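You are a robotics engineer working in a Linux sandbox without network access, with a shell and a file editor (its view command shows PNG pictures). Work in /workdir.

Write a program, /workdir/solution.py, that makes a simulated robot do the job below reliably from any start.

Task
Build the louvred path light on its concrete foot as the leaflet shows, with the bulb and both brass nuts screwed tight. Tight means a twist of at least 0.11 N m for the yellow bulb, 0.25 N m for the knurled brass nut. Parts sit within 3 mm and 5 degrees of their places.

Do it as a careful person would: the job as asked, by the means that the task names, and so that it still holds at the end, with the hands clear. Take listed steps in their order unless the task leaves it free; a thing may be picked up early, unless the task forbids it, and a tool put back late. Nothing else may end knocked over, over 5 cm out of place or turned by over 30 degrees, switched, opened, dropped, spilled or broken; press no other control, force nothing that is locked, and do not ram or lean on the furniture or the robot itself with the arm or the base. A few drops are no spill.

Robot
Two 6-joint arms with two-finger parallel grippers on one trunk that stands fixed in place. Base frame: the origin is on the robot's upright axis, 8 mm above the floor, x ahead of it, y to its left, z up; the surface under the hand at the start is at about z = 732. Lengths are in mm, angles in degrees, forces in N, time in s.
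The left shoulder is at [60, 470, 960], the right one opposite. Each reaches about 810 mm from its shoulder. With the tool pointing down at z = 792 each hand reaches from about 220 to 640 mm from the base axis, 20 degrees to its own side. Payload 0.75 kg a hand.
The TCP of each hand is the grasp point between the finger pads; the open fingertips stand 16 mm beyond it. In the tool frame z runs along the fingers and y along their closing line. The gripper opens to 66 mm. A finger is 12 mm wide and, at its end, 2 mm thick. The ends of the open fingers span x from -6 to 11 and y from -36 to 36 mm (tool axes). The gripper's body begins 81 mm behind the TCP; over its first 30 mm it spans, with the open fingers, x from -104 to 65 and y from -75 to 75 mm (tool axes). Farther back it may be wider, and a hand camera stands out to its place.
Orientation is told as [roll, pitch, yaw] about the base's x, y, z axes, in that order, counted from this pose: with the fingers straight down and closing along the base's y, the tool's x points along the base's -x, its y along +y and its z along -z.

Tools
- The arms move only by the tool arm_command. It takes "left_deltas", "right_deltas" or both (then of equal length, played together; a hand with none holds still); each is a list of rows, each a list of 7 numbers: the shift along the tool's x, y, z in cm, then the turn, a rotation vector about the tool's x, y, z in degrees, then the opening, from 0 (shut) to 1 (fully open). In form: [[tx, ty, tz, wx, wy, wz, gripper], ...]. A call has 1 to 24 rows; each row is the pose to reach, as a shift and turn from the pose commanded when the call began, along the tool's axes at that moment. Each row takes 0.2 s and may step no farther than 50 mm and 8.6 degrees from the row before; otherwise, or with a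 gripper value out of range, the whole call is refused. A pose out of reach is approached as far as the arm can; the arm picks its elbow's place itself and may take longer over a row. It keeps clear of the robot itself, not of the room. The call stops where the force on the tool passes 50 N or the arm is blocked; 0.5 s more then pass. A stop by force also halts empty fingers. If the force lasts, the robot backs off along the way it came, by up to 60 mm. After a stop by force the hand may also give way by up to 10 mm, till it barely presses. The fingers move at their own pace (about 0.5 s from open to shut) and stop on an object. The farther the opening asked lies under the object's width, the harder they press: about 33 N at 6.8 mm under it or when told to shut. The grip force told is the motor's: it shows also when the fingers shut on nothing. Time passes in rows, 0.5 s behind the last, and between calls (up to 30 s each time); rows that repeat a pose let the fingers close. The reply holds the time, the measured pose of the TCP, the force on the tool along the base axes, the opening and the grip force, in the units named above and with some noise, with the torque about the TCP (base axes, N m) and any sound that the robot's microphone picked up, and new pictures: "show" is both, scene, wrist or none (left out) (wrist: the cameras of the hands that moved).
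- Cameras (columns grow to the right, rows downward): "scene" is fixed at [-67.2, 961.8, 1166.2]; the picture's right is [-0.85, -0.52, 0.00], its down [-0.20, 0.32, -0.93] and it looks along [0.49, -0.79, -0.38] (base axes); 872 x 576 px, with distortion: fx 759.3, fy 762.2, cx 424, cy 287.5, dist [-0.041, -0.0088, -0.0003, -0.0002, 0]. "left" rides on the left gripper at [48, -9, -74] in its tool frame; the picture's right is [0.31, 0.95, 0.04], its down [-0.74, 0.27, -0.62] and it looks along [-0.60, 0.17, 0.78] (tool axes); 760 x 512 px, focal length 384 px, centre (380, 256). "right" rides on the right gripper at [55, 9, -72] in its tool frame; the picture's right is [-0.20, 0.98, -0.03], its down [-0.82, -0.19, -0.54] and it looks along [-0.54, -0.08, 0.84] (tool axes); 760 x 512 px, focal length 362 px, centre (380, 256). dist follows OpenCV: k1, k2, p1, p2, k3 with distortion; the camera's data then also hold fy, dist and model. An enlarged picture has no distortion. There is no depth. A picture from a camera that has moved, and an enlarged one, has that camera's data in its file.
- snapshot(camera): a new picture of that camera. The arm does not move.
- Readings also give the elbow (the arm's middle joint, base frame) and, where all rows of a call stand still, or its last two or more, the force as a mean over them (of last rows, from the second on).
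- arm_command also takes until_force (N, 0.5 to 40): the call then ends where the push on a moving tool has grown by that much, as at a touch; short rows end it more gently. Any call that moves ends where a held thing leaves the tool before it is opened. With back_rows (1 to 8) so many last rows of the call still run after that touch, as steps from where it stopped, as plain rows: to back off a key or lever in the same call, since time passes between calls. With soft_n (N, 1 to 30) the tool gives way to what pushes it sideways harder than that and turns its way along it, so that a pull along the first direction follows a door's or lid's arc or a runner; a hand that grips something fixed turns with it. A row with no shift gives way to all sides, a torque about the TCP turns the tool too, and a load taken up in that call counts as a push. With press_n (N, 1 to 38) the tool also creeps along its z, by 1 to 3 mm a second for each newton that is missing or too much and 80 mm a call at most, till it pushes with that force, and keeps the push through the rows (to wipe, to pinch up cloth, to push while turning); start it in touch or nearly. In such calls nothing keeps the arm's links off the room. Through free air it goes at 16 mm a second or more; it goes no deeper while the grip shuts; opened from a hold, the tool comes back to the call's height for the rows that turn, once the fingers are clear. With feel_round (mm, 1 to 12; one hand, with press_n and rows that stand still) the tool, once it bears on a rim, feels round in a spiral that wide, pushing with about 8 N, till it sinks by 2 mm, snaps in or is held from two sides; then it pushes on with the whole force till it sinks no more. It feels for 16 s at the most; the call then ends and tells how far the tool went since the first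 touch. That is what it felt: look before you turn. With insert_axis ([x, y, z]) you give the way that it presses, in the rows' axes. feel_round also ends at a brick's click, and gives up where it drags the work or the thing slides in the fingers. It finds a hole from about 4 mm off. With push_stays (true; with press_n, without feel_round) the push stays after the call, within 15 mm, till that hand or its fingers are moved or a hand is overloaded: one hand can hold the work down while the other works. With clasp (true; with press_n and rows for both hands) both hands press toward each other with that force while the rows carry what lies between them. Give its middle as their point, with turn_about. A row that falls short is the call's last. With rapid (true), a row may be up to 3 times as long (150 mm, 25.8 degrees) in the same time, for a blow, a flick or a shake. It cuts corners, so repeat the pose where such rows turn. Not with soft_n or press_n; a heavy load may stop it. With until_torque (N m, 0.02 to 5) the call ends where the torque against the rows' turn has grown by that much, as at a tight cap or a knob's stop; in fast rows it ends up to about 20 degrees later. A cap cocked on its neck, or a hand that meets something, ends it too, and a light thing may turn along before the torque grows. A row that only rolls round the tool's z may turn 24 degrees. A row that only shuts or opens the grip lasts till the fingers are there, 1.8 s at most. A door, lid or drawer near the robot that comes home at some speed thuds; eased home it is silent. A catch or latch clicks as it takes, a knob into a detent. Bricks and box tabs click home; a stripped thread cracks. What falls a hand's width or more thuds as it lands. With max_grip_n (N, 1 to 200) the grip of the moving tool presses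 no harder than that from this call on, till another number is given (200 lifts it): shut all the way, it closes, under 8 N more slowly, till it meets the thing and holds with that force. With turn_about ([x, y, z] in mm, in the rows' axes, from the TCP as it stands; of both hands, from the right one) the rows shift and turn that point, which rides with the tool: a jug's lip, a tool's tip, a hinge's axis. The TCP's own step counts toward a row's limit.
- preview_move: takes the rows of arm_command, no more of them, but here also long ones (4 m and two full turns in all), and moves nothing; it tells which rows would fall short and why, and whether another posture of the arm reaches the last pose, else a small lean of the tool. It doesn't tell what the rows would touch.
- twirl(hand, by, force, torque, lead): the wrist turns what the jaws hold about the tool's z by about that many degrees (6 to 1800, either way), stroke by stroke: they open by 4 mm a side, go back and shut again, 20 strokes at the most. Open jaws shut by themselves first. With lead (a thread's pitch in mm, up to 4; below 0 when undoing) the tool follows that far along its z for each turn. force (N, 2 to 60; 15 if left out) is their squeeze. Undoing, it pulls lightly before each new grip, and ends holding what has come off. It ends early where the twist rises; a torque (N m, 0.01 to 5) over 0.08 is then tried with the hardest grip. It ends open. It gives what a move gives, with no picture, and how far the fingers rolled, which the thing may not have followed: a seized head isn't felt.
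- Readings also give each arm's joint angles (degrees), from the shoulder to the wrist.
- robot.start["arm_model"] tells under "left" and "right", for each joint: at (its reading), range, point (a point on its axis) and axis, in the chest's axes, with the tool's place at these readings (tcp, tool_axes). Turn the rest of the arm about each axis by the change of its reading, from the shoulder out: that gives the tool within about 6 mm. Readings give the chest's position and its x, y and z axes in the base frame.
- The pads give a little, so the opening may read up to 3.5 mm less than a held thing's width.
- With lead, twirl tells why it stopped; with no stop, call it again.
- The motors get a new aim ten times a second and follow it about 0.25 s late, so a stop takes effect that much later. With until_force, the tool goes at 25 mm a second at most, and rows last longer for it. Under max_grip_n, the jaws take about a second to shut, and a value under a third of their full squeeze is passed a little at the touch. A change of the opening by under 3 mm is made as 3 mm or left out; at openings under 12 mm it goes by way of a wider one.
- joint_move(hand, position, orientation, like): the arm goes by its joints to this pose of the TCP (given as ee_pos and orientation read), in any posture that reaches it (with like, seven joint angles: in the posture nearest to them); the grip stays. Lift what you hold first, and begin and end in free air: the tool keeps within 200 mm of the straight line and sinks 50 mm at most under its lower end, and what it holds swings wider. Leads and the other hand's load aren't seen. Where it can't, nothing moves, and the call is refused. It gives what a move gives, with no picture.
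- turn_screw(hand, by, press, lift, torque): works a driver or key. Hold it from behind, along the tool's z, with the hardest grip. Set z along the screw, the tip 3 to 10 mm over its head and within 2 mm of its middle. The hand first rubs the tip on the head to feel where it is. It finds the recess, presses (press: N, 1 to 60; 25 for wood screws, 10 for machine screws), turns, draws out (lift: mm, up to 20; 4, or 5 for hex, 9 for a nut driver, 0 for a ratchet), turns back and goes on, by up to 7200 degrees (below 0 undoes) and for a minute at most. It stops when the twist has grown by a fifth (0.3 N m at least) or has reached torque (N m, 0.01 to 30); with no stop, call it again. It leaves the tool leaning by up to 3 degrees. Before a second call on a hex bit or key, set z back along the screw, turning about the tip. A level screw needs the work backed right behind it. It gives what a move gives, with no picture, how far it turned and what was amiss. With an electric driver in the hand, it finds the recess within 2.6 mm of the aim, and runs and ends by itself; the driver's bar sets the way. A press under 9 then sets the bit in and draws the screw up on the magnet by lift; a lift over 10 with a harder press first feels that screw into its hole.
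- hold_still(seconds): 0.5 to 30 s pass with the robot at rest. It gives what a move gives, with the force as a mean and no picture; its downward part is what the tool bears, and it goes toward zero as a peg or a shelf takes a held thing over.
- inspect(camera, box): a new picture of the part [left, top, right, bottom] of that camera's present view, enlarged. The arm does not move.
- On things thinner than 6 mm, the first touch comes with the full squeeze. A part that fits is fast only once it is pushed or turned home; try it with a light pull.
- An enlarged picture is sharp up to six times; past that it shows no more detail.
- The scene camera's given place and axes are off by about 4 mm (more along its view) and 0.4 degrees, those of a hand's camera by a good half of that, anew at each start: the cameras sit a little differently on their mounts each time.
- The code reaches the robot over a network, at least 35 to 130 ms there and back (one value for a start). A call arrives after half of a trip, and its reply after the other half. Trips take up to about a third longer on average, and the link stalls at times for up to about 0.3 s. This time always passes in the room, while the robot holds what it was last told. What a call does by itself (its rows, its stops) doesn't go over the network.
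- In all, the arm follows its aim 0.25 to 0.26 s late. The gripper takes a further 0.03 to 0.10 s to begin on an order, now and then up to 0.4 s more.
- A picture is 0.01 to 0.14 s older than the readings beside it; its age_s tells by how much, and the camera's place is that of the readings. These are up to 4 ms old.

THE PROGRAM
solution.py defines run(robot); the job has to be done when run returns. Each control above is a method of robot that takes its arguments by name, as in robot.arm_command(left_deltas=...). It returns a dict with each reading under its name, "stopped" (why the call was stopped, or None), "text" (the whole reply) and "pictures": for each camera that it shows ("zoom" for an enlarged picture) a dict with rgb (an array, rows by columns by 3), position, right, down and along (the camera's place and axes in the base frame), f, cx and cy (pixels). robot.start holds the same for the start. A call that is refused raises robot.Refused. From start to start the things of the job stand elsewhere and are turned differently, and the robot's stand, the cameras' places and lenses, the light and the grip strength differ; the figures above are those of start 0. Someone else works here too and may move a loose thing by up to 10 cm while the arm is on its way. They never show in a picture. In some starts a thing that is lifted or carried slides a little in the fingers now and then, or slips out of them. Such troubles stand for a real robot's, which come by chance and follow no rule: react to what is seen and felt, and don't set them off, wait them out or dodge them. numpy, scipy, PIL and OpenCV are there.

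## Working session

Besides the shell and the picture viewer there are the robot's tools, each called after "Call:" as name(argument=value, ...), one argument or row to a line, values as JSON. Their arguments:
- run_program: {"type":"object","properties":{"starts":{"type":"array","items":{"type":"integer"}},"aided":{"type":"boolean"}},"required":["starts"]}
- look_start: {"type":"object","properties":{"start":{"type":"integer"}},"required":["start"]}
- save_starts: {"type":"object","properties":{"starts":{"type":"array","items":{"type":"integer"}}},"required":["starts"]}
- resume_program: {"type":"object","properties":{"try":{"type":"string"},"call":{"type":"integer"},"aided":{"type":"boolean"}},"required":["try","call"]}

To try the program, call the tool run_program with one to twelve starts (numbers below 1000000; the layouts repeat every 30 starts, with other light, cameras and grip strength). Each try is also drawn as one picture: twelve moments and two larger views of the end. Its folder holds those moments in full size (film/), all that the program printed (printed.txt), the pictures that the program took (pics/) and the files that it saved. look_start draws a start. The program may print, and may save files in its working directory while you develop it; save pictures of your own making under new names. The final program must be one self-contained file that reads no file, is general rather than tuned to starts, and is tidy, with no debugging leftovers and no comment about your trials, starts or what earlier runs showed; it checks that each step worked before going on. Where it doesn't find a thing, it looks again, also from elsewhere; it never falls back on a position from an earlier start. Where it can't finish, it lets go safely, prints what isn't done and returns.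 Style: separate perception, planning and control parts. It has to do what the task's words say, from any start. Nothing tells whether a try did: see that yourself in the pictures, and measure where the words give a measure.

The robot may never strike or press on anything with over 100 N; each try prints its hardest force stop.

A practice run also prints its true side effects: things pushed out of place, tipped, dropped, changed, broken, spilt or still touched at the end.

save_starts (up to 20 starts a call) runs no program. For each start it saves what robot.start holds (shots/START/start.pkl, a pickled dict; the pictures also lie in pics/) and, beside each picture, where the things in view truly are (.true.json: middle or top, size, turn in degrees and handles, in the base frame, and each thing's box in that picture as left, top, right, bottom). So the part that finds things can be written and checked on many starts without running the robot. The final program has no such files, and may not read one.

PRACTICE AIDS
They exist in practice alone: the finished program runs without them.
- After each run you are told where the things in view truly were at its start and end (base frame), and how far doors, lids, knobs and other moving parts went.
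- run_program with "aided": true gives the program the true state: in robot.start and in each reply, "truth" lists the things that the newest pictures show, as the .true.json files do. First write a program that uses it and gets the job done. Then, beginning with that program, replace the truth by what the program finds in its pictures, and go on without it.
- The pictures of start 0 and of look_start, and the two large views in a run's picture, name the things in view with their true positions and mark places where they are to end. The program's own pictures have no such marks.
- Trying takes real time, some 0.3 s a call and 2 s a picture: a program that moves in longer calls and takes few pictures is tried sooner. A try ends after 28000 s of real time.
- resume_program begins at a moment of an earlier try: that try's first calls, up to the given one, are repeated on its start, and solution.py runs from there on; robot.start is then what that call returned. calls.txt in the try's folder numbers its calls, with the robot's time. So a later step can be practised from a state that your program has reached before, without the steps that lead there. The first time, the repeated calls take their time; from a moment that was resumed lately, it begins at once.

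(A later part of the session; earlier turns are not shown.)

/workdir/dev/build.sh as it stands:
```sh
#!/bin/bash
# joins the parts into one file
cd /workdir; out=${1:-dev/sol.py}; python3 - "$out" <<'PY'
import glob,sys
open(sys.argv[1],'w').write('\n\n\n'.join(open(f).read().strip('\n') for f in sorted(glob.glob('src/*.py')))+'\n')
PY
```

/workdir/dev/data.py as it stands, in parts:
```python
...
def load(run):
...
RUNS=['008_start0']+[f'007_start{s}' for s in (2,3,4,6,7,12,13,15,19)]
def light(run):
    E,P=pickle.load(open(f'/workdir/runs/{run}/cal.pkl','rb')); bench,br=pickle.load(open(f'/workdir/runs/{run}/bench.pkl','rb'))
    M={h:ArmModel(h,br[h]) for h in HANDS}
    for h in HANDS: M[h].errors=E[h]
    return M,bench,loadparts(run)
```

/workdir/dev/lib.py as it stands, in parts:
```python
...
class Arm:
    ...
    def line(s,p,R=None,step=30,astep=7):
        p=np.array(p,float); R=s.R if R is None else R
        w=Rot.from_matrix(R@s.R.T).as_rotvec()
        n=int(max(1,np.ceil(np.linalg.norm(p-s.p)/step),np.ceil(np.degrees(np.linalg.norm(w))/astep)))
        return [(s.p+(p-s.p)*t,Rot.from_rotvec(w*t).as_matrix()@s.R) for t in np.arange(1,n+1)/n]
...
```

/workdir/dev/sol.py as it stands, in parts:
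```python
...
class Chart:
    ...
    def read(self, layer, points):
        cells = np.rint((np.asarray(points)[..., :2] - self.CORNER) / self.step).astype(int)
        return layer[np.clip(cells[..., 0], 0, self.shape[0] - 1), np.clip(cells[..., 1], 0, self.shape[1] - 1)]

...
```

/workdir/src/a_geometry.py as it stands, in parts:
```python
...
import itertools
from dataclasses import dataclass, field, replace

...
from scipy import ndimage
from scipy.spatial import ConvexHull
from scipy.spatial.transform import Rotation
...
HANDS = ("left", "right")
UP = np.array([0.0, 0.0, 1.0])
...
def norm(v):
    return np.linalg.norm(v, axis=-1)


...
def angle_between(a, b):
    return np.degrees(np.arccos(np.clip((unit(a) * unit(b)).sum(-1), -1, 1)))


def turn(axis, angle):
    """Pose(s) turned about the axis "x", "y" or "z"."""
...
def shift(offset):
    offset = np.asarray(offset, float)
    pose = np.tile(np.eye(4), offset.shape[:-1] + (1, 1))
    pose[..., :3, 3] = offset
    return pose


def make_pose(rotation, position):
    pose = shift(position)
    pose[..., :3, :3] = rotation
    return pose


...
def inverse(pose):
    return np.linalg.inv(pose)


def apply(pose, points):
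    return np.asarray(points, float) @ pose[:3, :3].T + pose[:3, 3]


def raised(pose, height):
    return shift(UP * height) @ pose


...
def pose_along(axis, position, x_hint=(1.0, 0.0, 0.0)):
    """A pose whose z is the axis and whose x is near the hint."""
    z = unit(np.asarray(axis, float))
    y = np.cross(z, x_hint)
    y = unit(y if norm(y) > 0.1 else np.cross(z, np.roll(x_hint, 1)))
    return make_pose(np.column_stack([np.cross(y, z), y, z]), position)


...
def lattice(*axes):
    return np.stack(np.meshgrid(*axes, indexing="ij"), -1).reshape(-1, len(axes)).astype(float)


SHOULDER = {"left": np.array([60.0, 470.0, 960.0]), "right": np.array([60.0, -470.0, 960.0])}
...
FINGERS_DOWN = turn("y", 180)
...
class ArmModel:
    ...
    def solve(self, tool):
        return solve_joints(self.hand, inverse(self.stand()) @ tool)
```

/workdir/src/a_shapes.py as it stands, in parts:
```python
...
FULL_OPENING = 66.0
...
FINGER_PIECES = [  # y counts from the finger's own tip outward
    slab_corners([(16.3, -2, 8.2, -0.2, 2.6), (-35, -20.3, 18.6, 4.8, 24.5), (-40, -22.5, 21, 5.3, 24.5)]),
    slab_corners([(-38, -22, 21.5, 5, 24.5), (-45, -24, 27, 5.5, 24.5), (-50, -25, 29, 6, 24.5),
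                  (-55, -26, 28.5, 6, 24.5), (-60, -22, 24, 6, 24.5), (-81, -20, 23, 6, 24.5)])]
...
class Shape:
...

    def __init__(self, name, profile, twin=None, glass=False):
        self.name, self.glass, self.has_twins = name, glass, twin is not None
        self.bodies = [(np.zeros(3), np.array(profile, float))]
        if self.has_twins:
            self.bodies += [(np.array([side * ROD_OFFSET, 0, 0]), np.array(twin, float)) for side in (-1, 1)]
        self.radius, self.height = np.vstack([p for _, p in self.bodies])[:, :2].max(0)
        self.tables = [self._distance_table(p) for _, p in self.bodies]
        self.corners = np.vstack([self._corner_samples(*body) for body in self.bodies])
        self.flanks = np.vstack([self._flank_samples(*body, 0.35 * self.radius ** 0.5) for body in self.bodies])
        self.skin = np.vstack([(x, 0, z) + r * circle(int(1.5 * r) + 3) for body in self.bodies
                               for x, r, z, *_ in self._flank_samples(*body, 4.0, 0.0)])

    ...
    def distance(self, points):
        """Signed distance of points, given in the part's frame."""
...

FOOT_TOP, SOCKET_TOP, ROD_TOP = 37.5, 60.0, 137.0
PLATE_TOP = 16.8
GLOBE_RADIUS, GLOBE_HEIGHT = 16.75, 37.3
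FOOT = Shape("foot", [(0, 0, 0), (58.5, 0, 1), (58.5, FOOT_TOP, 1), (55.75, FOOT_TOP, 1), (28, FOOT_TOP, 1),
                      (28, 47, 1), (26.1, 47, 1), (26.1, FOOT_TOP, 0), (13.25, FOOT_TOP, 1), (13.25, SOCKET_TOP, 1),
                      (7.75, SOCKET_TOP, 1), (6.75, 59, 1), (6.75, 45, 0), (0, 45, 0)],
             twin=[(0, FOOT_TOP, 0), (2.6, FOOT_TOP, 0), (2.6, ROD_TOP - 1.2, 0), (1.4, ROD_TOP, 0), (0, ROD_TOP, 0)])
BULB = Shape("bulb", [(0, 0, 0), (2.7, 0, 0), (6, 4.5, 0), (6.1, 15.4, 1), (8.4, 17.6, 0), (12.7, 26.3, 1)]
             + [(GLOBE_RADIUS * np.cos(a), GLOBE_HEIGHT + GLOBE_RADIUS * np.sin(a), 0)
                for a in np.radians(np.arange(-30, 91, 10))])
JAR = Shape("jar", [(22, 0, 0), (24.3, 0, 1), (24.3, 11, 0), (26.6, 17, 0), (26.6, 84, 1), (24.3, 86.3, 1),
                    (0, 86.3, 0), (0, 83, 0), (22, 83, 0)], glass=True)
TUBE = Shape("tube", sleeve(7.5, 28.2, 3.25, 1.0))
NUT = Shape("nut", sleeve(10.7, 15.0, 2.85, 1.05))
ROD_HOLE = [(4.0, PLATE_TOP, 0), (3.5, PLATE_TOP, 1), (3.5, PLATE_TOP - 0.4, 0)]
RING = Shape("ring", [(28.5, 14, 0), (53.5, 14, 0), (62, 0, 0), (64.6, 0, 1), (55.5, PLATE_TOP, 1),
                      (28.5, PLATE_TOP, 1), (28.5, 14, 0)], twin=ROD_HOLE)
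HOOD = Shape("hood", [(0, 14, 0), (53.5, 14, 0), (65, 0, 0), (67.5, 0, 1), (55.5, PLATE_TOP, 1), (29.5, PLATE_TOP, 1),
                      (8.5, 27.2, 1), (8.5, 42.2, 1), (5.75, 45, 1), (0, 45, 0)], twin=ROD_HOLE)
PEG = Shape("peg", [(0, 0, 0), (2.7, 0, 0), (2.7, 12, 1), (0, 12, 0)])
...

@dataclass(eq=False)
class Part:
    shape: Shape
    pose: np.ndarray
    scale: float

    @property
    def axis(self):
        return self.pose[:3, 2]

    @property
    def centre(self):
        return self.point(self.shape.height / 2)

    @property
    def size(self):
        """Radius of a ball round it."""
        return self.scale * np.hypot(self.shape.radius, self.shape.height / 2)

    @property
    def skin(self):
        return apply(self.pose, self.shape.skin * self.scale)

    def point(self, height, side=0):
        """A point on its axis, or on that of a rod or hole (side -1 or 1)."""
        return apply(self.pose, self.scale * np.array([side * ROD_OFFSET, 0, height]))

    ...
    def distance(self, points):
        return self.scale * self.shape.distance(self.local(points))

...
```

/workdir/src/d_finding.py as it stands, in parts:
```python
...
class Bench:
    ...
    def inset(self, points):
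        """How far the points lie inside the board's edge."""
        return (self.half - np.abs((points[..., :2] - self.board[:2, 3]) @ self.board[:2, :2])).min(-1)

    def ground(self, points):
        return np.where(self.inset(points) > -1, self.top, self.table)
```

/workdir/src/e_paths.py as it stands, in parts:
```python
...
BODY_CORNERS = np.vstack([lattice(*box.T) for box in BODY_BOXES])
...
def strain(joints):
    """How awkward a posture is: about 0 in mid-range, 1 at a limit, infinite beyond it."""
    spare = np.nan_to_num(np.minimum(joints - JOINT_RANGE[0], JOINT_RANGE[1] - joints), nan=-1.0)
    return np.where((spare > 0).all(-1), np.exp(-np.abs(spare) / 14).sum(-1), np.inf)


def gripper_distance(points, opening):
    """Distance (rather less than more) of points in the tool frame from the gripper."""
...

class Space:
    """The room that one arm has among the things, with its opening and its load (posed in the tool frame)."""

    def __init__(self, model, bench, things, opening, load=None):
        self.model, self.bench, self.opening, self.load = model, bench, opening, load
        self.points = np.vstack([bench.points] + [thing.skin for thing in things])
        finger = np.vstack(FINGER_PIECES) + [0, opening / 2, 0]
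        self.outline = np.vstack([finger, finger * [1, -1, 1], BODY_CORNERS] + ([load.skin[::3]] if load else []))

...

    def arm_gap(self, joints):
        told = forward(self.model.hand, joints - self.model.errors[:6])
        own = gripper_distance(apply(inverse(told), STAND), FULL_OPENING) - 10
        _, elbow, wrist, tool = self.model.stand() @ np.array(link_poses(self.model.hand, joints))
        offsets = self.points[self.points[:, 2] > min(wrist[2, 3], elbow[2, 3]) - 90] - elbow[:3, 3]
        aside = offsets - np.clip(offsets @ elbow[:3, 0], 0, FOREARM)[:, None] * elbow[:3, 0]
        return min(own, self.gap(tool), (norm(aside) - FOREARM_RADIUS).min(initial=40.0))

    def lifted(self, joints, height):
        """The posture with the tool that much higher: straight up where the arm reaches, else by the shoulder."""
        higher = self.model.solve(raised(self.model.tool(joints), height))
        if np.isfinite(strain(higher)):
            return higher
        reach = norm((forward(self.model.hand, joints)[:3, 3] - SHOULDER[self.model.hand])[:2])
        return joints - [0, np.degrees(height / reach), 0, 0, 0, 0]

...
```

```bash
cd /workdir; python3 - <<'E'
s=open('src/e_paths.py').read()
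a=s.index('class Space:'); b=s.index('    def arm_gap')
s=s[:a]+'''@dataclass
class Space:
    """The room that one arm has among some points, with its opening and its load (posed in the tool frame)."""
    model: ArmModel
    bench: Bench
    points: np.ndarray
    opening: float = FULL_OPENING
    load: Part = None

    def gap(self, tool):
        """The least distance of the gripper and its load from anything."""
        near = apply(inverse(tool), self.points[norm(self.points - apply(tool, [0, 0, -60])) < 210])
        finger = np.vstack(FINGER_PIECES) + [0, self.opening / 2, 0]
        outline, gaps = [finger, finger * [1, -1, 1], BODY_CORNERS], [gripper_distance(near, self.opening)]
        if self.load:
            outline.append(self.load.skin[::3])
            gaps.append(self.load.distance(near[norm(near - self.load.centre) < self.load.size + 40]).min(initial=40.0))
        outline = apply(tool, np.vstack(outline))
        return min(*gaps, (outline[:, 2] - self.bench.ground(outline)).min())

'''+s[b:]
s=s.replace('''    def lifted(self''','''    def way_gap(self, tools):
        """The least gap over some poses of the tool; minus infinity if one is out of reach."""
        postures, least = self.model.solve(np.asarray(tools)), np.inf
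        if not np.isfinite(strain(postures)).all():
            return -np.inf
        for joints in postures:
            least = min(least, self.arm_gap(joints))
            if least < 0:
                break
        return least

    def lifted(self''')
open('src/e_paths.py','w').write(s)
s=open('src/a_shapes.py').read()
s=s.replace("twin=None, glass=False","twin=None").replace("self.name, self.glass, self.has_twins = name, glass, twin is not None","self.name, self.has_twins = name, twin is not None").replace(", glass=True","")
s=s.replace("PLATE_TOP = 16.8","PLATE_BOTTOM, PLATE_TOP = 14.0, 16.8")
s=s.replace('''[(28.5, 14, 0), (53.5, 14, 0), (62, 0, 0), (64.6, 0, 1), (55.5, PLATE_TOP, 1),
                      (28.5, PLATE_TOP, 1), (28.5, 14, 0)]''','''[(28.5, PLATE_BOTTOM, 0), (53.5, PLATE_BOTTOM, 0), (62, 0, 0), (64.6, 0, 1),
                      (55.5, PLATE_TOP, 1), (28.5, PLATE_TOP, 1), (28.5, PLATE_BOTTOM, 0)]''')
s=s.replace('''[(0, 14, 0), (53.5, 14, 0), (65, 0, 0), (67.5, 0, 1), (55.5, PLATE_TOP, 1), (29.5, PLATE_TOP, 1),
                      (8.5, 27.2, 1), (8.5, 42.2, 1), (5.75, 45, 1), (0, 45, 0)], twin''','''[(0, PLATE_BOTTOM, 0), (53.5, PLATE_BOTTOM, 0), (65, 0, 0), (67.5, 0, 1), (55.5, PLATE_TOP, 1),
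                      (29.5, PLATE_TOP, 1), (8.5, 27.2, 1), (8.5, 42.2, 1), (5.75, 45, 1), (0, 45, 0)], twin''')
s+='''

@dataclass(frozen=True)
class Seat:
    """A part's place on the foot: on which rod (0: in the middle), how high, and where it meets its guide."""
    shape: Shape
    side: int
    height: float
    entry: float

    def pose(self, foot, height=None):
        return make_pose(foot.pose[:3, :3], foot.point(self.height if height is None else height, self.side))


def leaflet_seats():
    """The seats in the leaflet's order: bulb, jar, three times two tubes and a louvre or the hood, two nuts."""
    seats, level = [Seat(BULB, 0, 45.0, SOCKET_TOP - 2), Seat(JAR, 0, FOOT_TOP, COLLAR_TOP)], FOOT_TOP
    for plate in (RING, RING, HOOD):
        seats += [Seat(TUBE, side, level, ROD_TOP) for side in (-1, 1)]
        level += TUBE.height - PLATE_BOTTOM
        seats.append(Seat(plate, 0, level, ROD_TOP - PLATE_BOTTOM))
        level += PLATE_TOP
    return seats + [Seat(NUT, side, level, ROD_TOP) for side in (-1, 1)]
'''
s=s.replace("FOOT_TOP, SOCKET_TOP, ROD_TOP = 37.5, 60.0, 137.0","FOOT_TOP, COLLAR_TOP, SOCKET_TOP, ROD_TOP = 37.5, 47.0, 60.0, 137.0")
s=s.replace('''(28, 47, 1), (26.1, 47, 1), (26.1, FOOT_TOP, 0), (13.25, FOOT_TOP, 1), (13.25, SOCKET_TOP, 1),
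                      (7.75''','''(28, COLLAR_TOP, 1), (26.1, COLLAR_TOP, 1), (26.1, FOOT_TOP, 0), (13.25, FOOT_TOP, 1),
                      (13.25, SOCKET_TOP, 1), (7.75''')
open('src/a_shapes.py','w').write(s)
s=open('src/d_finding.py').read()
s+='''

@dataclass
class Scene:
    """What is known of the work: the bench, all parts, and the seat of each that is mounted."""
    bench: Bench
    parts: list
    mounted: dict = field(default_factory=dict)

    @property
    def foot(self):
        return next(part for part in self.parts if part.shape is FOOT)

    def loose(self):
        return [part for part in self.parts if part not in self.mounted and part.shape is not FOOT]

    def besides(self, part):
        return [other for other in self.parts if other is not part]

    def points(self, without=None):
        return np.vstack([self.bench.points] + [part.skin for part in self.besides(without)])
'''
open('src/d_finding.py','w').write(s)
E
cat > src/f_grasps.py <<'E'
# =====================================================================================
# Planning: grasps, transfers and screwing strokes
# =====================================================================================

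APPROACH = 45.0   # the fingers come in straight over this distance
LIFT = 30.0       # and a part leaves and meets the bench straight over this one
HOVER = 22.0      # a part is lined up this far above its guide
LEAST_GAP = 1.2


@dataclass(frozen=True)
class Grip:
    """Where the fingers meet a part, and how far the tool may swing from its axis about their closing line."""
    height: float
    width: float
    depth: float
    swings: tuple
    offset: float = 0.0
    lean: float = 0.0
    spreads: bool = False
    cost: float = 0.0

    def pose(self, scale, swing, ahead=2.5):
        return (shift([0, scale * self.offset, scale * self.height]) @ turn("x", self.lean) @ turn("y", swing)
                @ FINGERS_DOWN @ shift([-ahead, 0, -self.depth]))

    def opening(self, scale, margin):
        """The opening that leaves each finger that far off the part."""
        return min(scale * self.width + (-2 if self.spreads else 2) * margin, FULL_OPENING)


GRIPS = {
    TUBE: [Grip(19.0, 15.0, 14.0, (0, 90))],
    NUT: [Grip(8.5, 21.4, 13.0, (0, 90))],
    BULB: [Grip(GLOBE_HEIGHT, 2 * GLOBE_RADIUS, 9.0, (0, 140))],
    JAR: [Grip(60.0, 53.2, 10.0, (0, 100)), Grip(28.0, 53.2, 10.0, (110, 180), cost=0.3)],
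    HOOD: [Grip(34.5, 17.0, 13.0, (0, 60))],
    # A louvre's skirt is too slanted to pinch: hook under its rim where that stands free, or spread in its hole.
    RING: [Grip(8.4, 39.0, 12.0, (0, 40), offset=side * 46.5, lean=side * -20.0) for side in (-1, 1)]
    + [Grip(13.0, 46.2, 12.0, (0, 20), spreads=True, cost=0.8)],
}


def symmetries(part):
    """The motions that leave a part as it was."""
    if part.shape.has_twins:
        return turn("z", [0, 180])
    spins = turn("z", np.arange(0, 360, 15))
    if part.shape not in (TUBE, NUT):
        return spins
    return np.vstack([spins, shift(UP * part.scale * part.shape.height) @ turn("x", 180) @ spins])


def grasps_of(part):
    """Pairs of a grip and the tool's pose in the part's frame."""
    spins = np.arange(0, 180, 10) if part.shape.has_twins else [0]
    return [(grip, turn("z", spin) @ grip.pose(part.scale, swing)) for grip in GRIPS[part.shape] for spin in spins
            for swing in range(-170, 181, 10) if grip.swings[0] <= abs(swing) <= grip.swings[1]]


def posture_cost(model, tools):
    tilt = angle_between(tools[..., :3, 2], -UP)
    costs, fair = np.full(tilt.shape, np.inf), tilt < 66
    joints = model.solve(tools[fair])
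    costs[fair] = strain(joints) + np.nan_to_num(joints[:, 5] / 300) ** 2 + (tilt[fair] / 65) ** 3
    return costs


def gap_cost(gap):
    return np.inf if gap < LEAST_GAP else 0.12 * max(4.5 - gap, 0) ** 2


@dataclass
class Hold:
    """A hand at a part: where part and tool are, the free pose before it, and the opening on the way."""
    hand: str
    grip: Grip
    pose: np.ndarray
    tool: np.ndarray
    before: np.ndarray
    opening: float
    cost: float


class Holds:
    """The ways for one arm to hold a part, by pose and grasp. Each is checked for room when first wanted.

    The ways lead from each pose to the free pose before it; without them the tool comes along its fingers.
    """

    def __init__(self, space, part, grasps, poses, ways=None, extra=0.0):
        self.space, self.part, self.grasps, self.poses, self.ways = space, part, grasps, np.array(poses), ways
        self.local = symmetries(part) @ np.array([pose for _, pose in grasps])[:, None]
        own = [grip.cost + gap_cost(1 + gripper_distance(apply(inverse(pose), part.scale * part.shape.skin),
                                                         grip.opening(part.scale, 5))) for grip, pose in grasps]
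        self.options = np.array([posture_cost(space.model, pose @ self.local) for pose in self.poses])
        self.options += np.reshape(extra, (-1, 1, 1)) + np.reshape(own, (-1, 1)) / 2
        self.costs = self.options.min(2)
        self.checked = {}

    def confirm(self, place, grasp):
        """The cheapest hold, if it was checked before; else checks it, which may raise its cost, and gives None."""
        key = place, grasp, self.options[place, grasp].argmin()
        if key in self.checked:
            return self.checked[key]
        grip, tool = self.grasps[grasp][0], self.poses[place] @ self.local[key[1:]]
        way = -APPROACH * tool[:3, 2] if self.ways is None else self.ways[place]
        tools = shift(np.linspace(0, way, int(norm(way) / 14) + 2)) @ tool
        gap, opening = -np.inf, None
        for margin in (5.5, 3.2):
            trial = replace(self.space, opening=grip.opening(self.part.scale, margin))
            room = min(trial.way_gap(tools), margin)
            gap, opening = (room, trial.opening) if room > gap else (gap, opening)
            if not -2 < room < 3.2:
                break
        self.options[key] += gap_cost(gap)
        self.costs[place, grasp] = self.options[place, grasp].min()
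        self.checked[key] = Hold(self.space.model.hand, grip, self.poses[place], tool, tools[-1], opening,
                                 self.options[key])
        return None


def cheapest(costs):
    return np.unravel_index(costs.argmin(), costs.shape)


def settled(part):
    """The part's pose, spun (where that changes nothing) so that one closing line of its grasps is level."""
    if part.shape.has_twins or abs(part.axis[2]) > 0.95:
        return part.pose
    return pose_along(part.axis, part.pose[:3, 3], UP)


def resting_poses(scene, part):
    """Poses in which the part can be set down on free patches of the board, with a cost for tight ones."""
    bench, radius, length = scene.bench, part.scale * part.shape.radius, part.scale * part.shape.height
    spots = apply(bench.board, lattice(np.arange(-120, 121, 12), np.arange(-300, 301, 12), [0]))
    points = scene.points(part)
    room = cKDTree(points[points[:, 2] > bench.top + 2, :2]).query(spots[:, :2])[0] - radius
    room = np.minimum(room, 1.5 * (bench.inset(spots) - min(radius, 22)))
    chosen = []
    for i in np.argsort(-room):
        if room[i] > 7 and all(norm(spots[i] - spots[j]) > 45 for j in chosen):
            chosen.append(i)
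    standing = [] if part.shape is BULB else turn("z", np.arange(0, 180, 20) if part.shape.has_twins else [0])
    lying = [] if part.shape.has_twins else (turn("z", np.arange(0, 180 if part.shape in (TUBE, NUT) else 360, 45))
                                             @ shift([length / 2, 0, radius]) @ turn("y", -90))
    options = [(shift(spots[i]) @ pose, cost + 8 / (room[i] - reach)) for i in chosen
               for poses, cost, reach in ((standing, 0, 0), (lying, 1, max(length / 2 - radius, 0)))
               for pose in poses if room[i] - reach > 7]
    return [pose for pose, _ in options], np.array([cost for _, cost in options])


def seat_holds(space, scene, part, seat, grasps):
    """The holds in which a part can be let go at its seat; one that slides down its guide may be let go higher."""
    foot, heights = scene.foot, [seat.height]
    if seat.shape is TUBE:
        heights = np.arange(seat.height, ROD_TOP - 14, 12.0)
    elif seat.shape is RING:
        heights = seat.entry - np.array([8.0, 6.5, 5.0])
    elif seat.shape in (BULB, NUT):
        heights = [seat.entry - 4]
    start = HOVER + (SOCKET_TOP + BULB.height - 20 if seat.shape is JAR else seat.entry)
    return Holds(space, part, grasps, [seat.pose(foot, height) for height in heights],
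                 [foot.scale * (start - height) * foot.axis for height in heights],
                 np.subtract(heights, heights[0]) / 30)


class Itinerary:
    """Plans a part's way to its seat: straight there, or by way of a resting place where it is grasped anew."""

    DETOUR = 1.2
    UNPROVEN = 12.0

    def __init__(self, scene, models, worker, part, seat):
        self.scene, self.worker, self.part, self.seat = scene, worker, part, seat
        self.spaces = {hand: Space(model, scene.bench, scene.points(part)) for hand, model in models.items()}
        self.grasps = grasps_of(part)

    def at_seat(self, grasps):
        return seat_holds(self.spaces[self.worker], self.scene, self.part, self.seat, grasps)

    @cached_property
    def mounts(self):
        return self.at_seat(self.grasps)

    @cached_property
    def rests(self):
        return resting_poses(self.scene, self.part)

    @cached_property
    def regrasps(self):
        return Holds(self.spaces[self.worker], self.part, self.grasps, self.rests[0])

    @staticmethod
    def straight(picks, mounts):
        """The cheapest pick (if any is wanted) and mount with one grasp, as (cost, pick, mount)."""
        for _ in range(3000):
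            costs = mounts.costs + (picks.costs if picks else 0)
            place, grasp = cheapest(costs)
            if not np.isfinite(costs[place, grasp]):
                break
            pick = picks.confirm(0, grasp) if picks else True
            if pick and (mount := mounts.confirm(place, grasp)):
                return costs[place, grasp], pick, mount
        return np.inf, None, None

    def by_rest(self, hand, picks, grasps):
        """The cheapest pick (if any is wanted) and rest, counting the way on from there, as (cost, pick, rest)."""
        poses, tightness = self.rests
        if not poses:
            return np.inf, None, None
        puts = Holds(self.spaces[hand], self.part, grasps, poses, [UP * LIFT] * len(poses), tightness)
        rough = self.UNPROVEN + np.abs(norm(puts.poses[:, :2, 3] - SHOULDER[self.worker][:2]) - 450) / 60
        for _ in range(4000):
            onward = self.regrasps.costs + (self.mounts.costs.min(0) if self.seat else 0)
            costs = puts.costs + (picks.costs if picks else 0) + np.minimum(onward.min(1), rough)[:, None]
            place, grasp = cheapest(costs)
            if not np.isfinite(costs[place, grasp]):
                break
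            pick, again = picks.confirm(0, grasp) if picks else True, onward[place].argmin()
            if not (pick and (put := puts.confirm(place, grasp))):
                continue
            if onward[place, again] > rough[place] or self.regrasps.confirm(place, again) and (
                    not self.seat or self.mounts.confirm(self.mounts.costs[:, again].argmin(), again)):
                return costs[place, grasp] + self.DETOUR, pick, put
        return np.inf, None, None

    def first_leg(self, shunned=()):
        """The pick to begin with and whether it leads straight to the seat; None if the part cannot be grasped."""
        picks = {hand: Holds(space, self.part, self.grasps, [settled(self.part)]) for hand, space in self.spaces.items()}
        for failed in shunned:
            holds = picks[failed.hand]
            tools = (holds.poses[0] @ holds.local)[..., :3, :3]
            holds.options += 1.5 * np.exp(4 * ((tools * failed.tool[:3, :3]).sum((-1, -2)) - 3))
            holds.costs = holds.options.min(2)
        legs = [(*self.straight(picks[self.worker], self.mounts), True)] if self.seat else []
        if not legs or legs[0][0] > 3.0:
            legs += [(*self.by_rest(hand, holds, self.grasps), False) for hand, holds in picks.items()
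                     if np.isfinite(holds.costs).any()]
        cost, pick, _, direct = min(legs, key=lambda leg: leg[0], default=(np.inf, None, None, False))
        return cost, pick, direct


def plan_stroke(space, part, lowest):
    """The tool's poses (in the part's frame) for the best clockwise stroke about a part that sinks to the lowest pose."""
    grip, best = GRIPS[part.shape][0], (0.0, None)
    spins = turn("z", np.arange(360, -360, -5))
    for swing in sorted(range(-55, 56, 5), key=abs):
        if best[0] > 330 / (1 + abs(swing) / 6):
            break
        local = spins @ grip.pose(part.scale, swing, min(abs(swing) / 8, 2.5))
        joints = space.model.solve(part.pose @ local)
        fair = (strain(joints) < 0.85) & (strain(space.model.solve(raised(part.pose @ local, 10))) < 1.2)
        fair &= np.tile([ok and space.way_gap([lowest @ pose, part.pose @ pose]) > 2.5
                         for ok, pose in zip(fair[:72], local)], 2)
        fair[1:] &= np.abs(np.diff(np.nan_to_num(joints), axis=0)).max(1) < 16
        runs, count = ndimage.label(fair)
        for run in (local[runs == n + 1] for n in range(count)):
            best = max(best, (5 * (len(run) - 1) / (1 + abs(swing) / 6), run), key=lambda option: option[0])
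    return best[1]
E
sed -i 's/^from scipy.spatial import ConvexHull/from scipy.spatial import ConvexHull, cKDTree/; s/^from dataclasses import dataclass, field, replace/&\nfrom functools import cached_property/' src/a_geometry.py; dev/build.sh
cat > dev/tplan.py <<'E'
from data import *
for run in sys.argv[1:] or RUNS:
    M,bench,parts=light(run); S=Scene(bench,parts); w=min(HANDS,key=lambda h:norm(S.foot.centre-SHOULDER[h])); o=[]; t0=time.time()
    tilt=lambda T:round(float(angle_between(T[:3,2],-UP)))
    for seat in leaflet_seats():
        c=sorted([p for p in S.loose() if p.shape is seat.shape],key=lambda p:norm(p.centre-SHOULDER[w]))
        if not c: o.append('missing'); continue
        p=c[0]; s=seat.shape.name[0].upper()+':'
        for k in range(4):
            I=Itinerary(S,M,w,p,seat); cost,pick,direct=I.first_leg()
            if pick is None: s+='NONE'; break
            g=[(pick.grip,inverse(p.pose)@pick.tool)]
            if direct: _,_,m=I.straight(None,I.at_seat(g)); d=S.foot.local(m.pose[:3,3])[2]-seat.height; s+=f"{tilt(pick.tool)}{'s'*pick.grip.spreads}>{tilt(m.tool)}({cost:.1f})"+(f'drop{d:.0f}' if d>1 and p.shape is TUBE else ''); break
            _,_,m=I.by_rest(pick.hand,None,g); s+=f'{pick.hand[0]}{tilt(pick.tool)}>{tilt(m.tool)}{"_"*int(m.pose[2,2]<.5)},'; p.pose=m.pose
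        if p.shape in (BULB,NUT):
            p.pose=seat.pose(S.foot,seat.entry-3); k=plan_stroke(Space(M[w],bench,S.points(p),GRIPS[p.shape][0].opening(p.scale,3)),p,seat.pose(S.foot)); s+=' nostroke' if k is None else f'[{5*len(k)-5}@{tilt(k[0])}]'
        p.pose=seat.pose(S.foot); S.mounted[p]=seat; o.append(s)
    print(run[4:],w,int(norm((S.foot.centre-SHOULDER[w])[:2])),'%.0fs'%(time.time()-t0),*o,flush=True)
E
cd dev; export OMP_NUM_THREADS=1 OPENBLAS_NUM_THREADS=1; python3 tplan.py
```

```text
start0 left 491 8s B:NONE[80@0] J:10>10(0.4) T:10>10(0.5) T:10>10(1.0) R:28>28(0.6) T:29>30(1.0) T:20>20(1.5) R:32>28(0.9) T:r20>20,10>10(0.5) T:r20>20,10>10(0.6) H:40>40(2.1) N:20>20(1.6)[320@0] N:r10>10,10>10(0.6)[315@0]
start2 left 599 21s B:41>50(1.7)[25@15] J:30>30(1.3) T:40>40(3.2) T:20>20(1.2) R:20>20(0.6) T:30>30(2.6)drop36 T:NONE R:22>22(1.1) T:r0>0,20>20(1.4) T:r40>50,20>20(0.7) H:r20>20,r20>20,r20>20,r20>20, N:20>20(1.1)[35@20] N:r0>0,20>20(1.0)[105@5]
start3 left 594 26s B:l9>10_,50>40(1.5)[30@15] J:20>20(0.7) T:40>40(2.6) T:20>20(0.7) R:18>22(0.6) T:20>20(2.2)drop36 T:40>40(2.3) R:18>20(1.0) T:r10>10_,40>50(2.8)drop12 T:r10>10,20>20(0.7) H:r10>10,r20>20,r20>20,r20>20, N:r1>0,20>20(1.3)[35@20] N:r10>10,20>20(1.1)[120@5]
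start4 left 447 12s B:28>50(1.4)[80@0] J:20>20(0.4) T:10>10(0.5) T:l1>0_,40>50(1.8) R:22>22(0.6) T:0>0(0.5) T:20>20(1.2) R:18>22(0.5) T:30>30(1.5) T:r10>10,0>0(0.4) H:20>20(0.7) N:40>40(2.0)[320@0] N:r10>10,0>0(0.4)[325@0]
start6 left 461 19s B:9>10(0.4)[80@0] J:1>0(0.3) T:10>10(0.6) T:10>10(0.5) R:0s>0(2.3) T:30>60(3.3) T:0>0(0.9) R:11>20(0.7) T:20>20(0.7) T:20>20(0.7) H:20>20(0.7) N:30>30(1.7)[325@0] N:r10>10,10>10(0.5)[320@0]
start7 left 585 19s B:l29>11_,40>50(1.4)[45@10] J:20>20(0.6) T:10>10(0.7) T:31>60(3.9) R:22>22(0.8) T:30>30(1.4) T:30>30(2.6)drop36 R:20>20(0.7) T:NONE T:r10>10,20>20(1.1) H:r40>40,r40>40,r40>40,r40>40, N:20>20(1.1)[290@0] N:r20>20,20>20(1.1)[55@20]
start12 left 649 10s B:41>40(1.7)[20@50] J:50>48(1.9) T:40>31(4.2)drop72 T:40>36(1.6) R:34>26(1.4) T:40>31(3.2)drop48 T:40>36(1.6) R:28>18(1.1) T:40>33(2.2)drop12 T:40>36(1.7) H:50>46(2.9) N:39>31(2.4) nostroke N:29>22(2.0)[40@50]
start13 left 500 15s B:31>60(2.8)[80@0] J:l32>33_,42>50(1.3) T:10>10(0.6) T:0>0(1.4)drop24 R:0s>0(2.0) T:10>10(0.5) T:10>10(1.1)drop12 R:22>22(0.8) T:l1>0_,40>50(1.5) T:r10>10,10>10(0.5) H:30>30(1.3) N:20>20(1.1)[325@0] N:40>50(2.4)[310@0]
start15 right 565 55s B:l28>30_,30>60(2.1)[80@0] J:l20>20,20>20(0.6) T:20>20(2.9)drop60 T:30>30(0.7) R:l22>22,36>35(2.1) T:19>20(1.7)drop24 T:10>10(0.5) R:l22>28,l22>22,l22>22,l22>22, T:20>20(0.7) T:21>20(0.9) H:20>20(0.5) N:20>20(0.9)[55@15] N:9>10(0.6)[310@0]
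start19 left 631 11s B:44>50(2.1)[40@40] J:30>30(0.9) T:14>20(0.9) T:30>30(3.7)drop72 R:20>20(0.7) T:20>20(0.8) T:30>30(2.6)drop36 R:19>20(0.8) T:20>20(1.0) T:40>40(2.4)drop12 H:50>50(3.1) N:40>40(2.8)[85@15] N:r10>10,30>30(1.9)[10@30]
```

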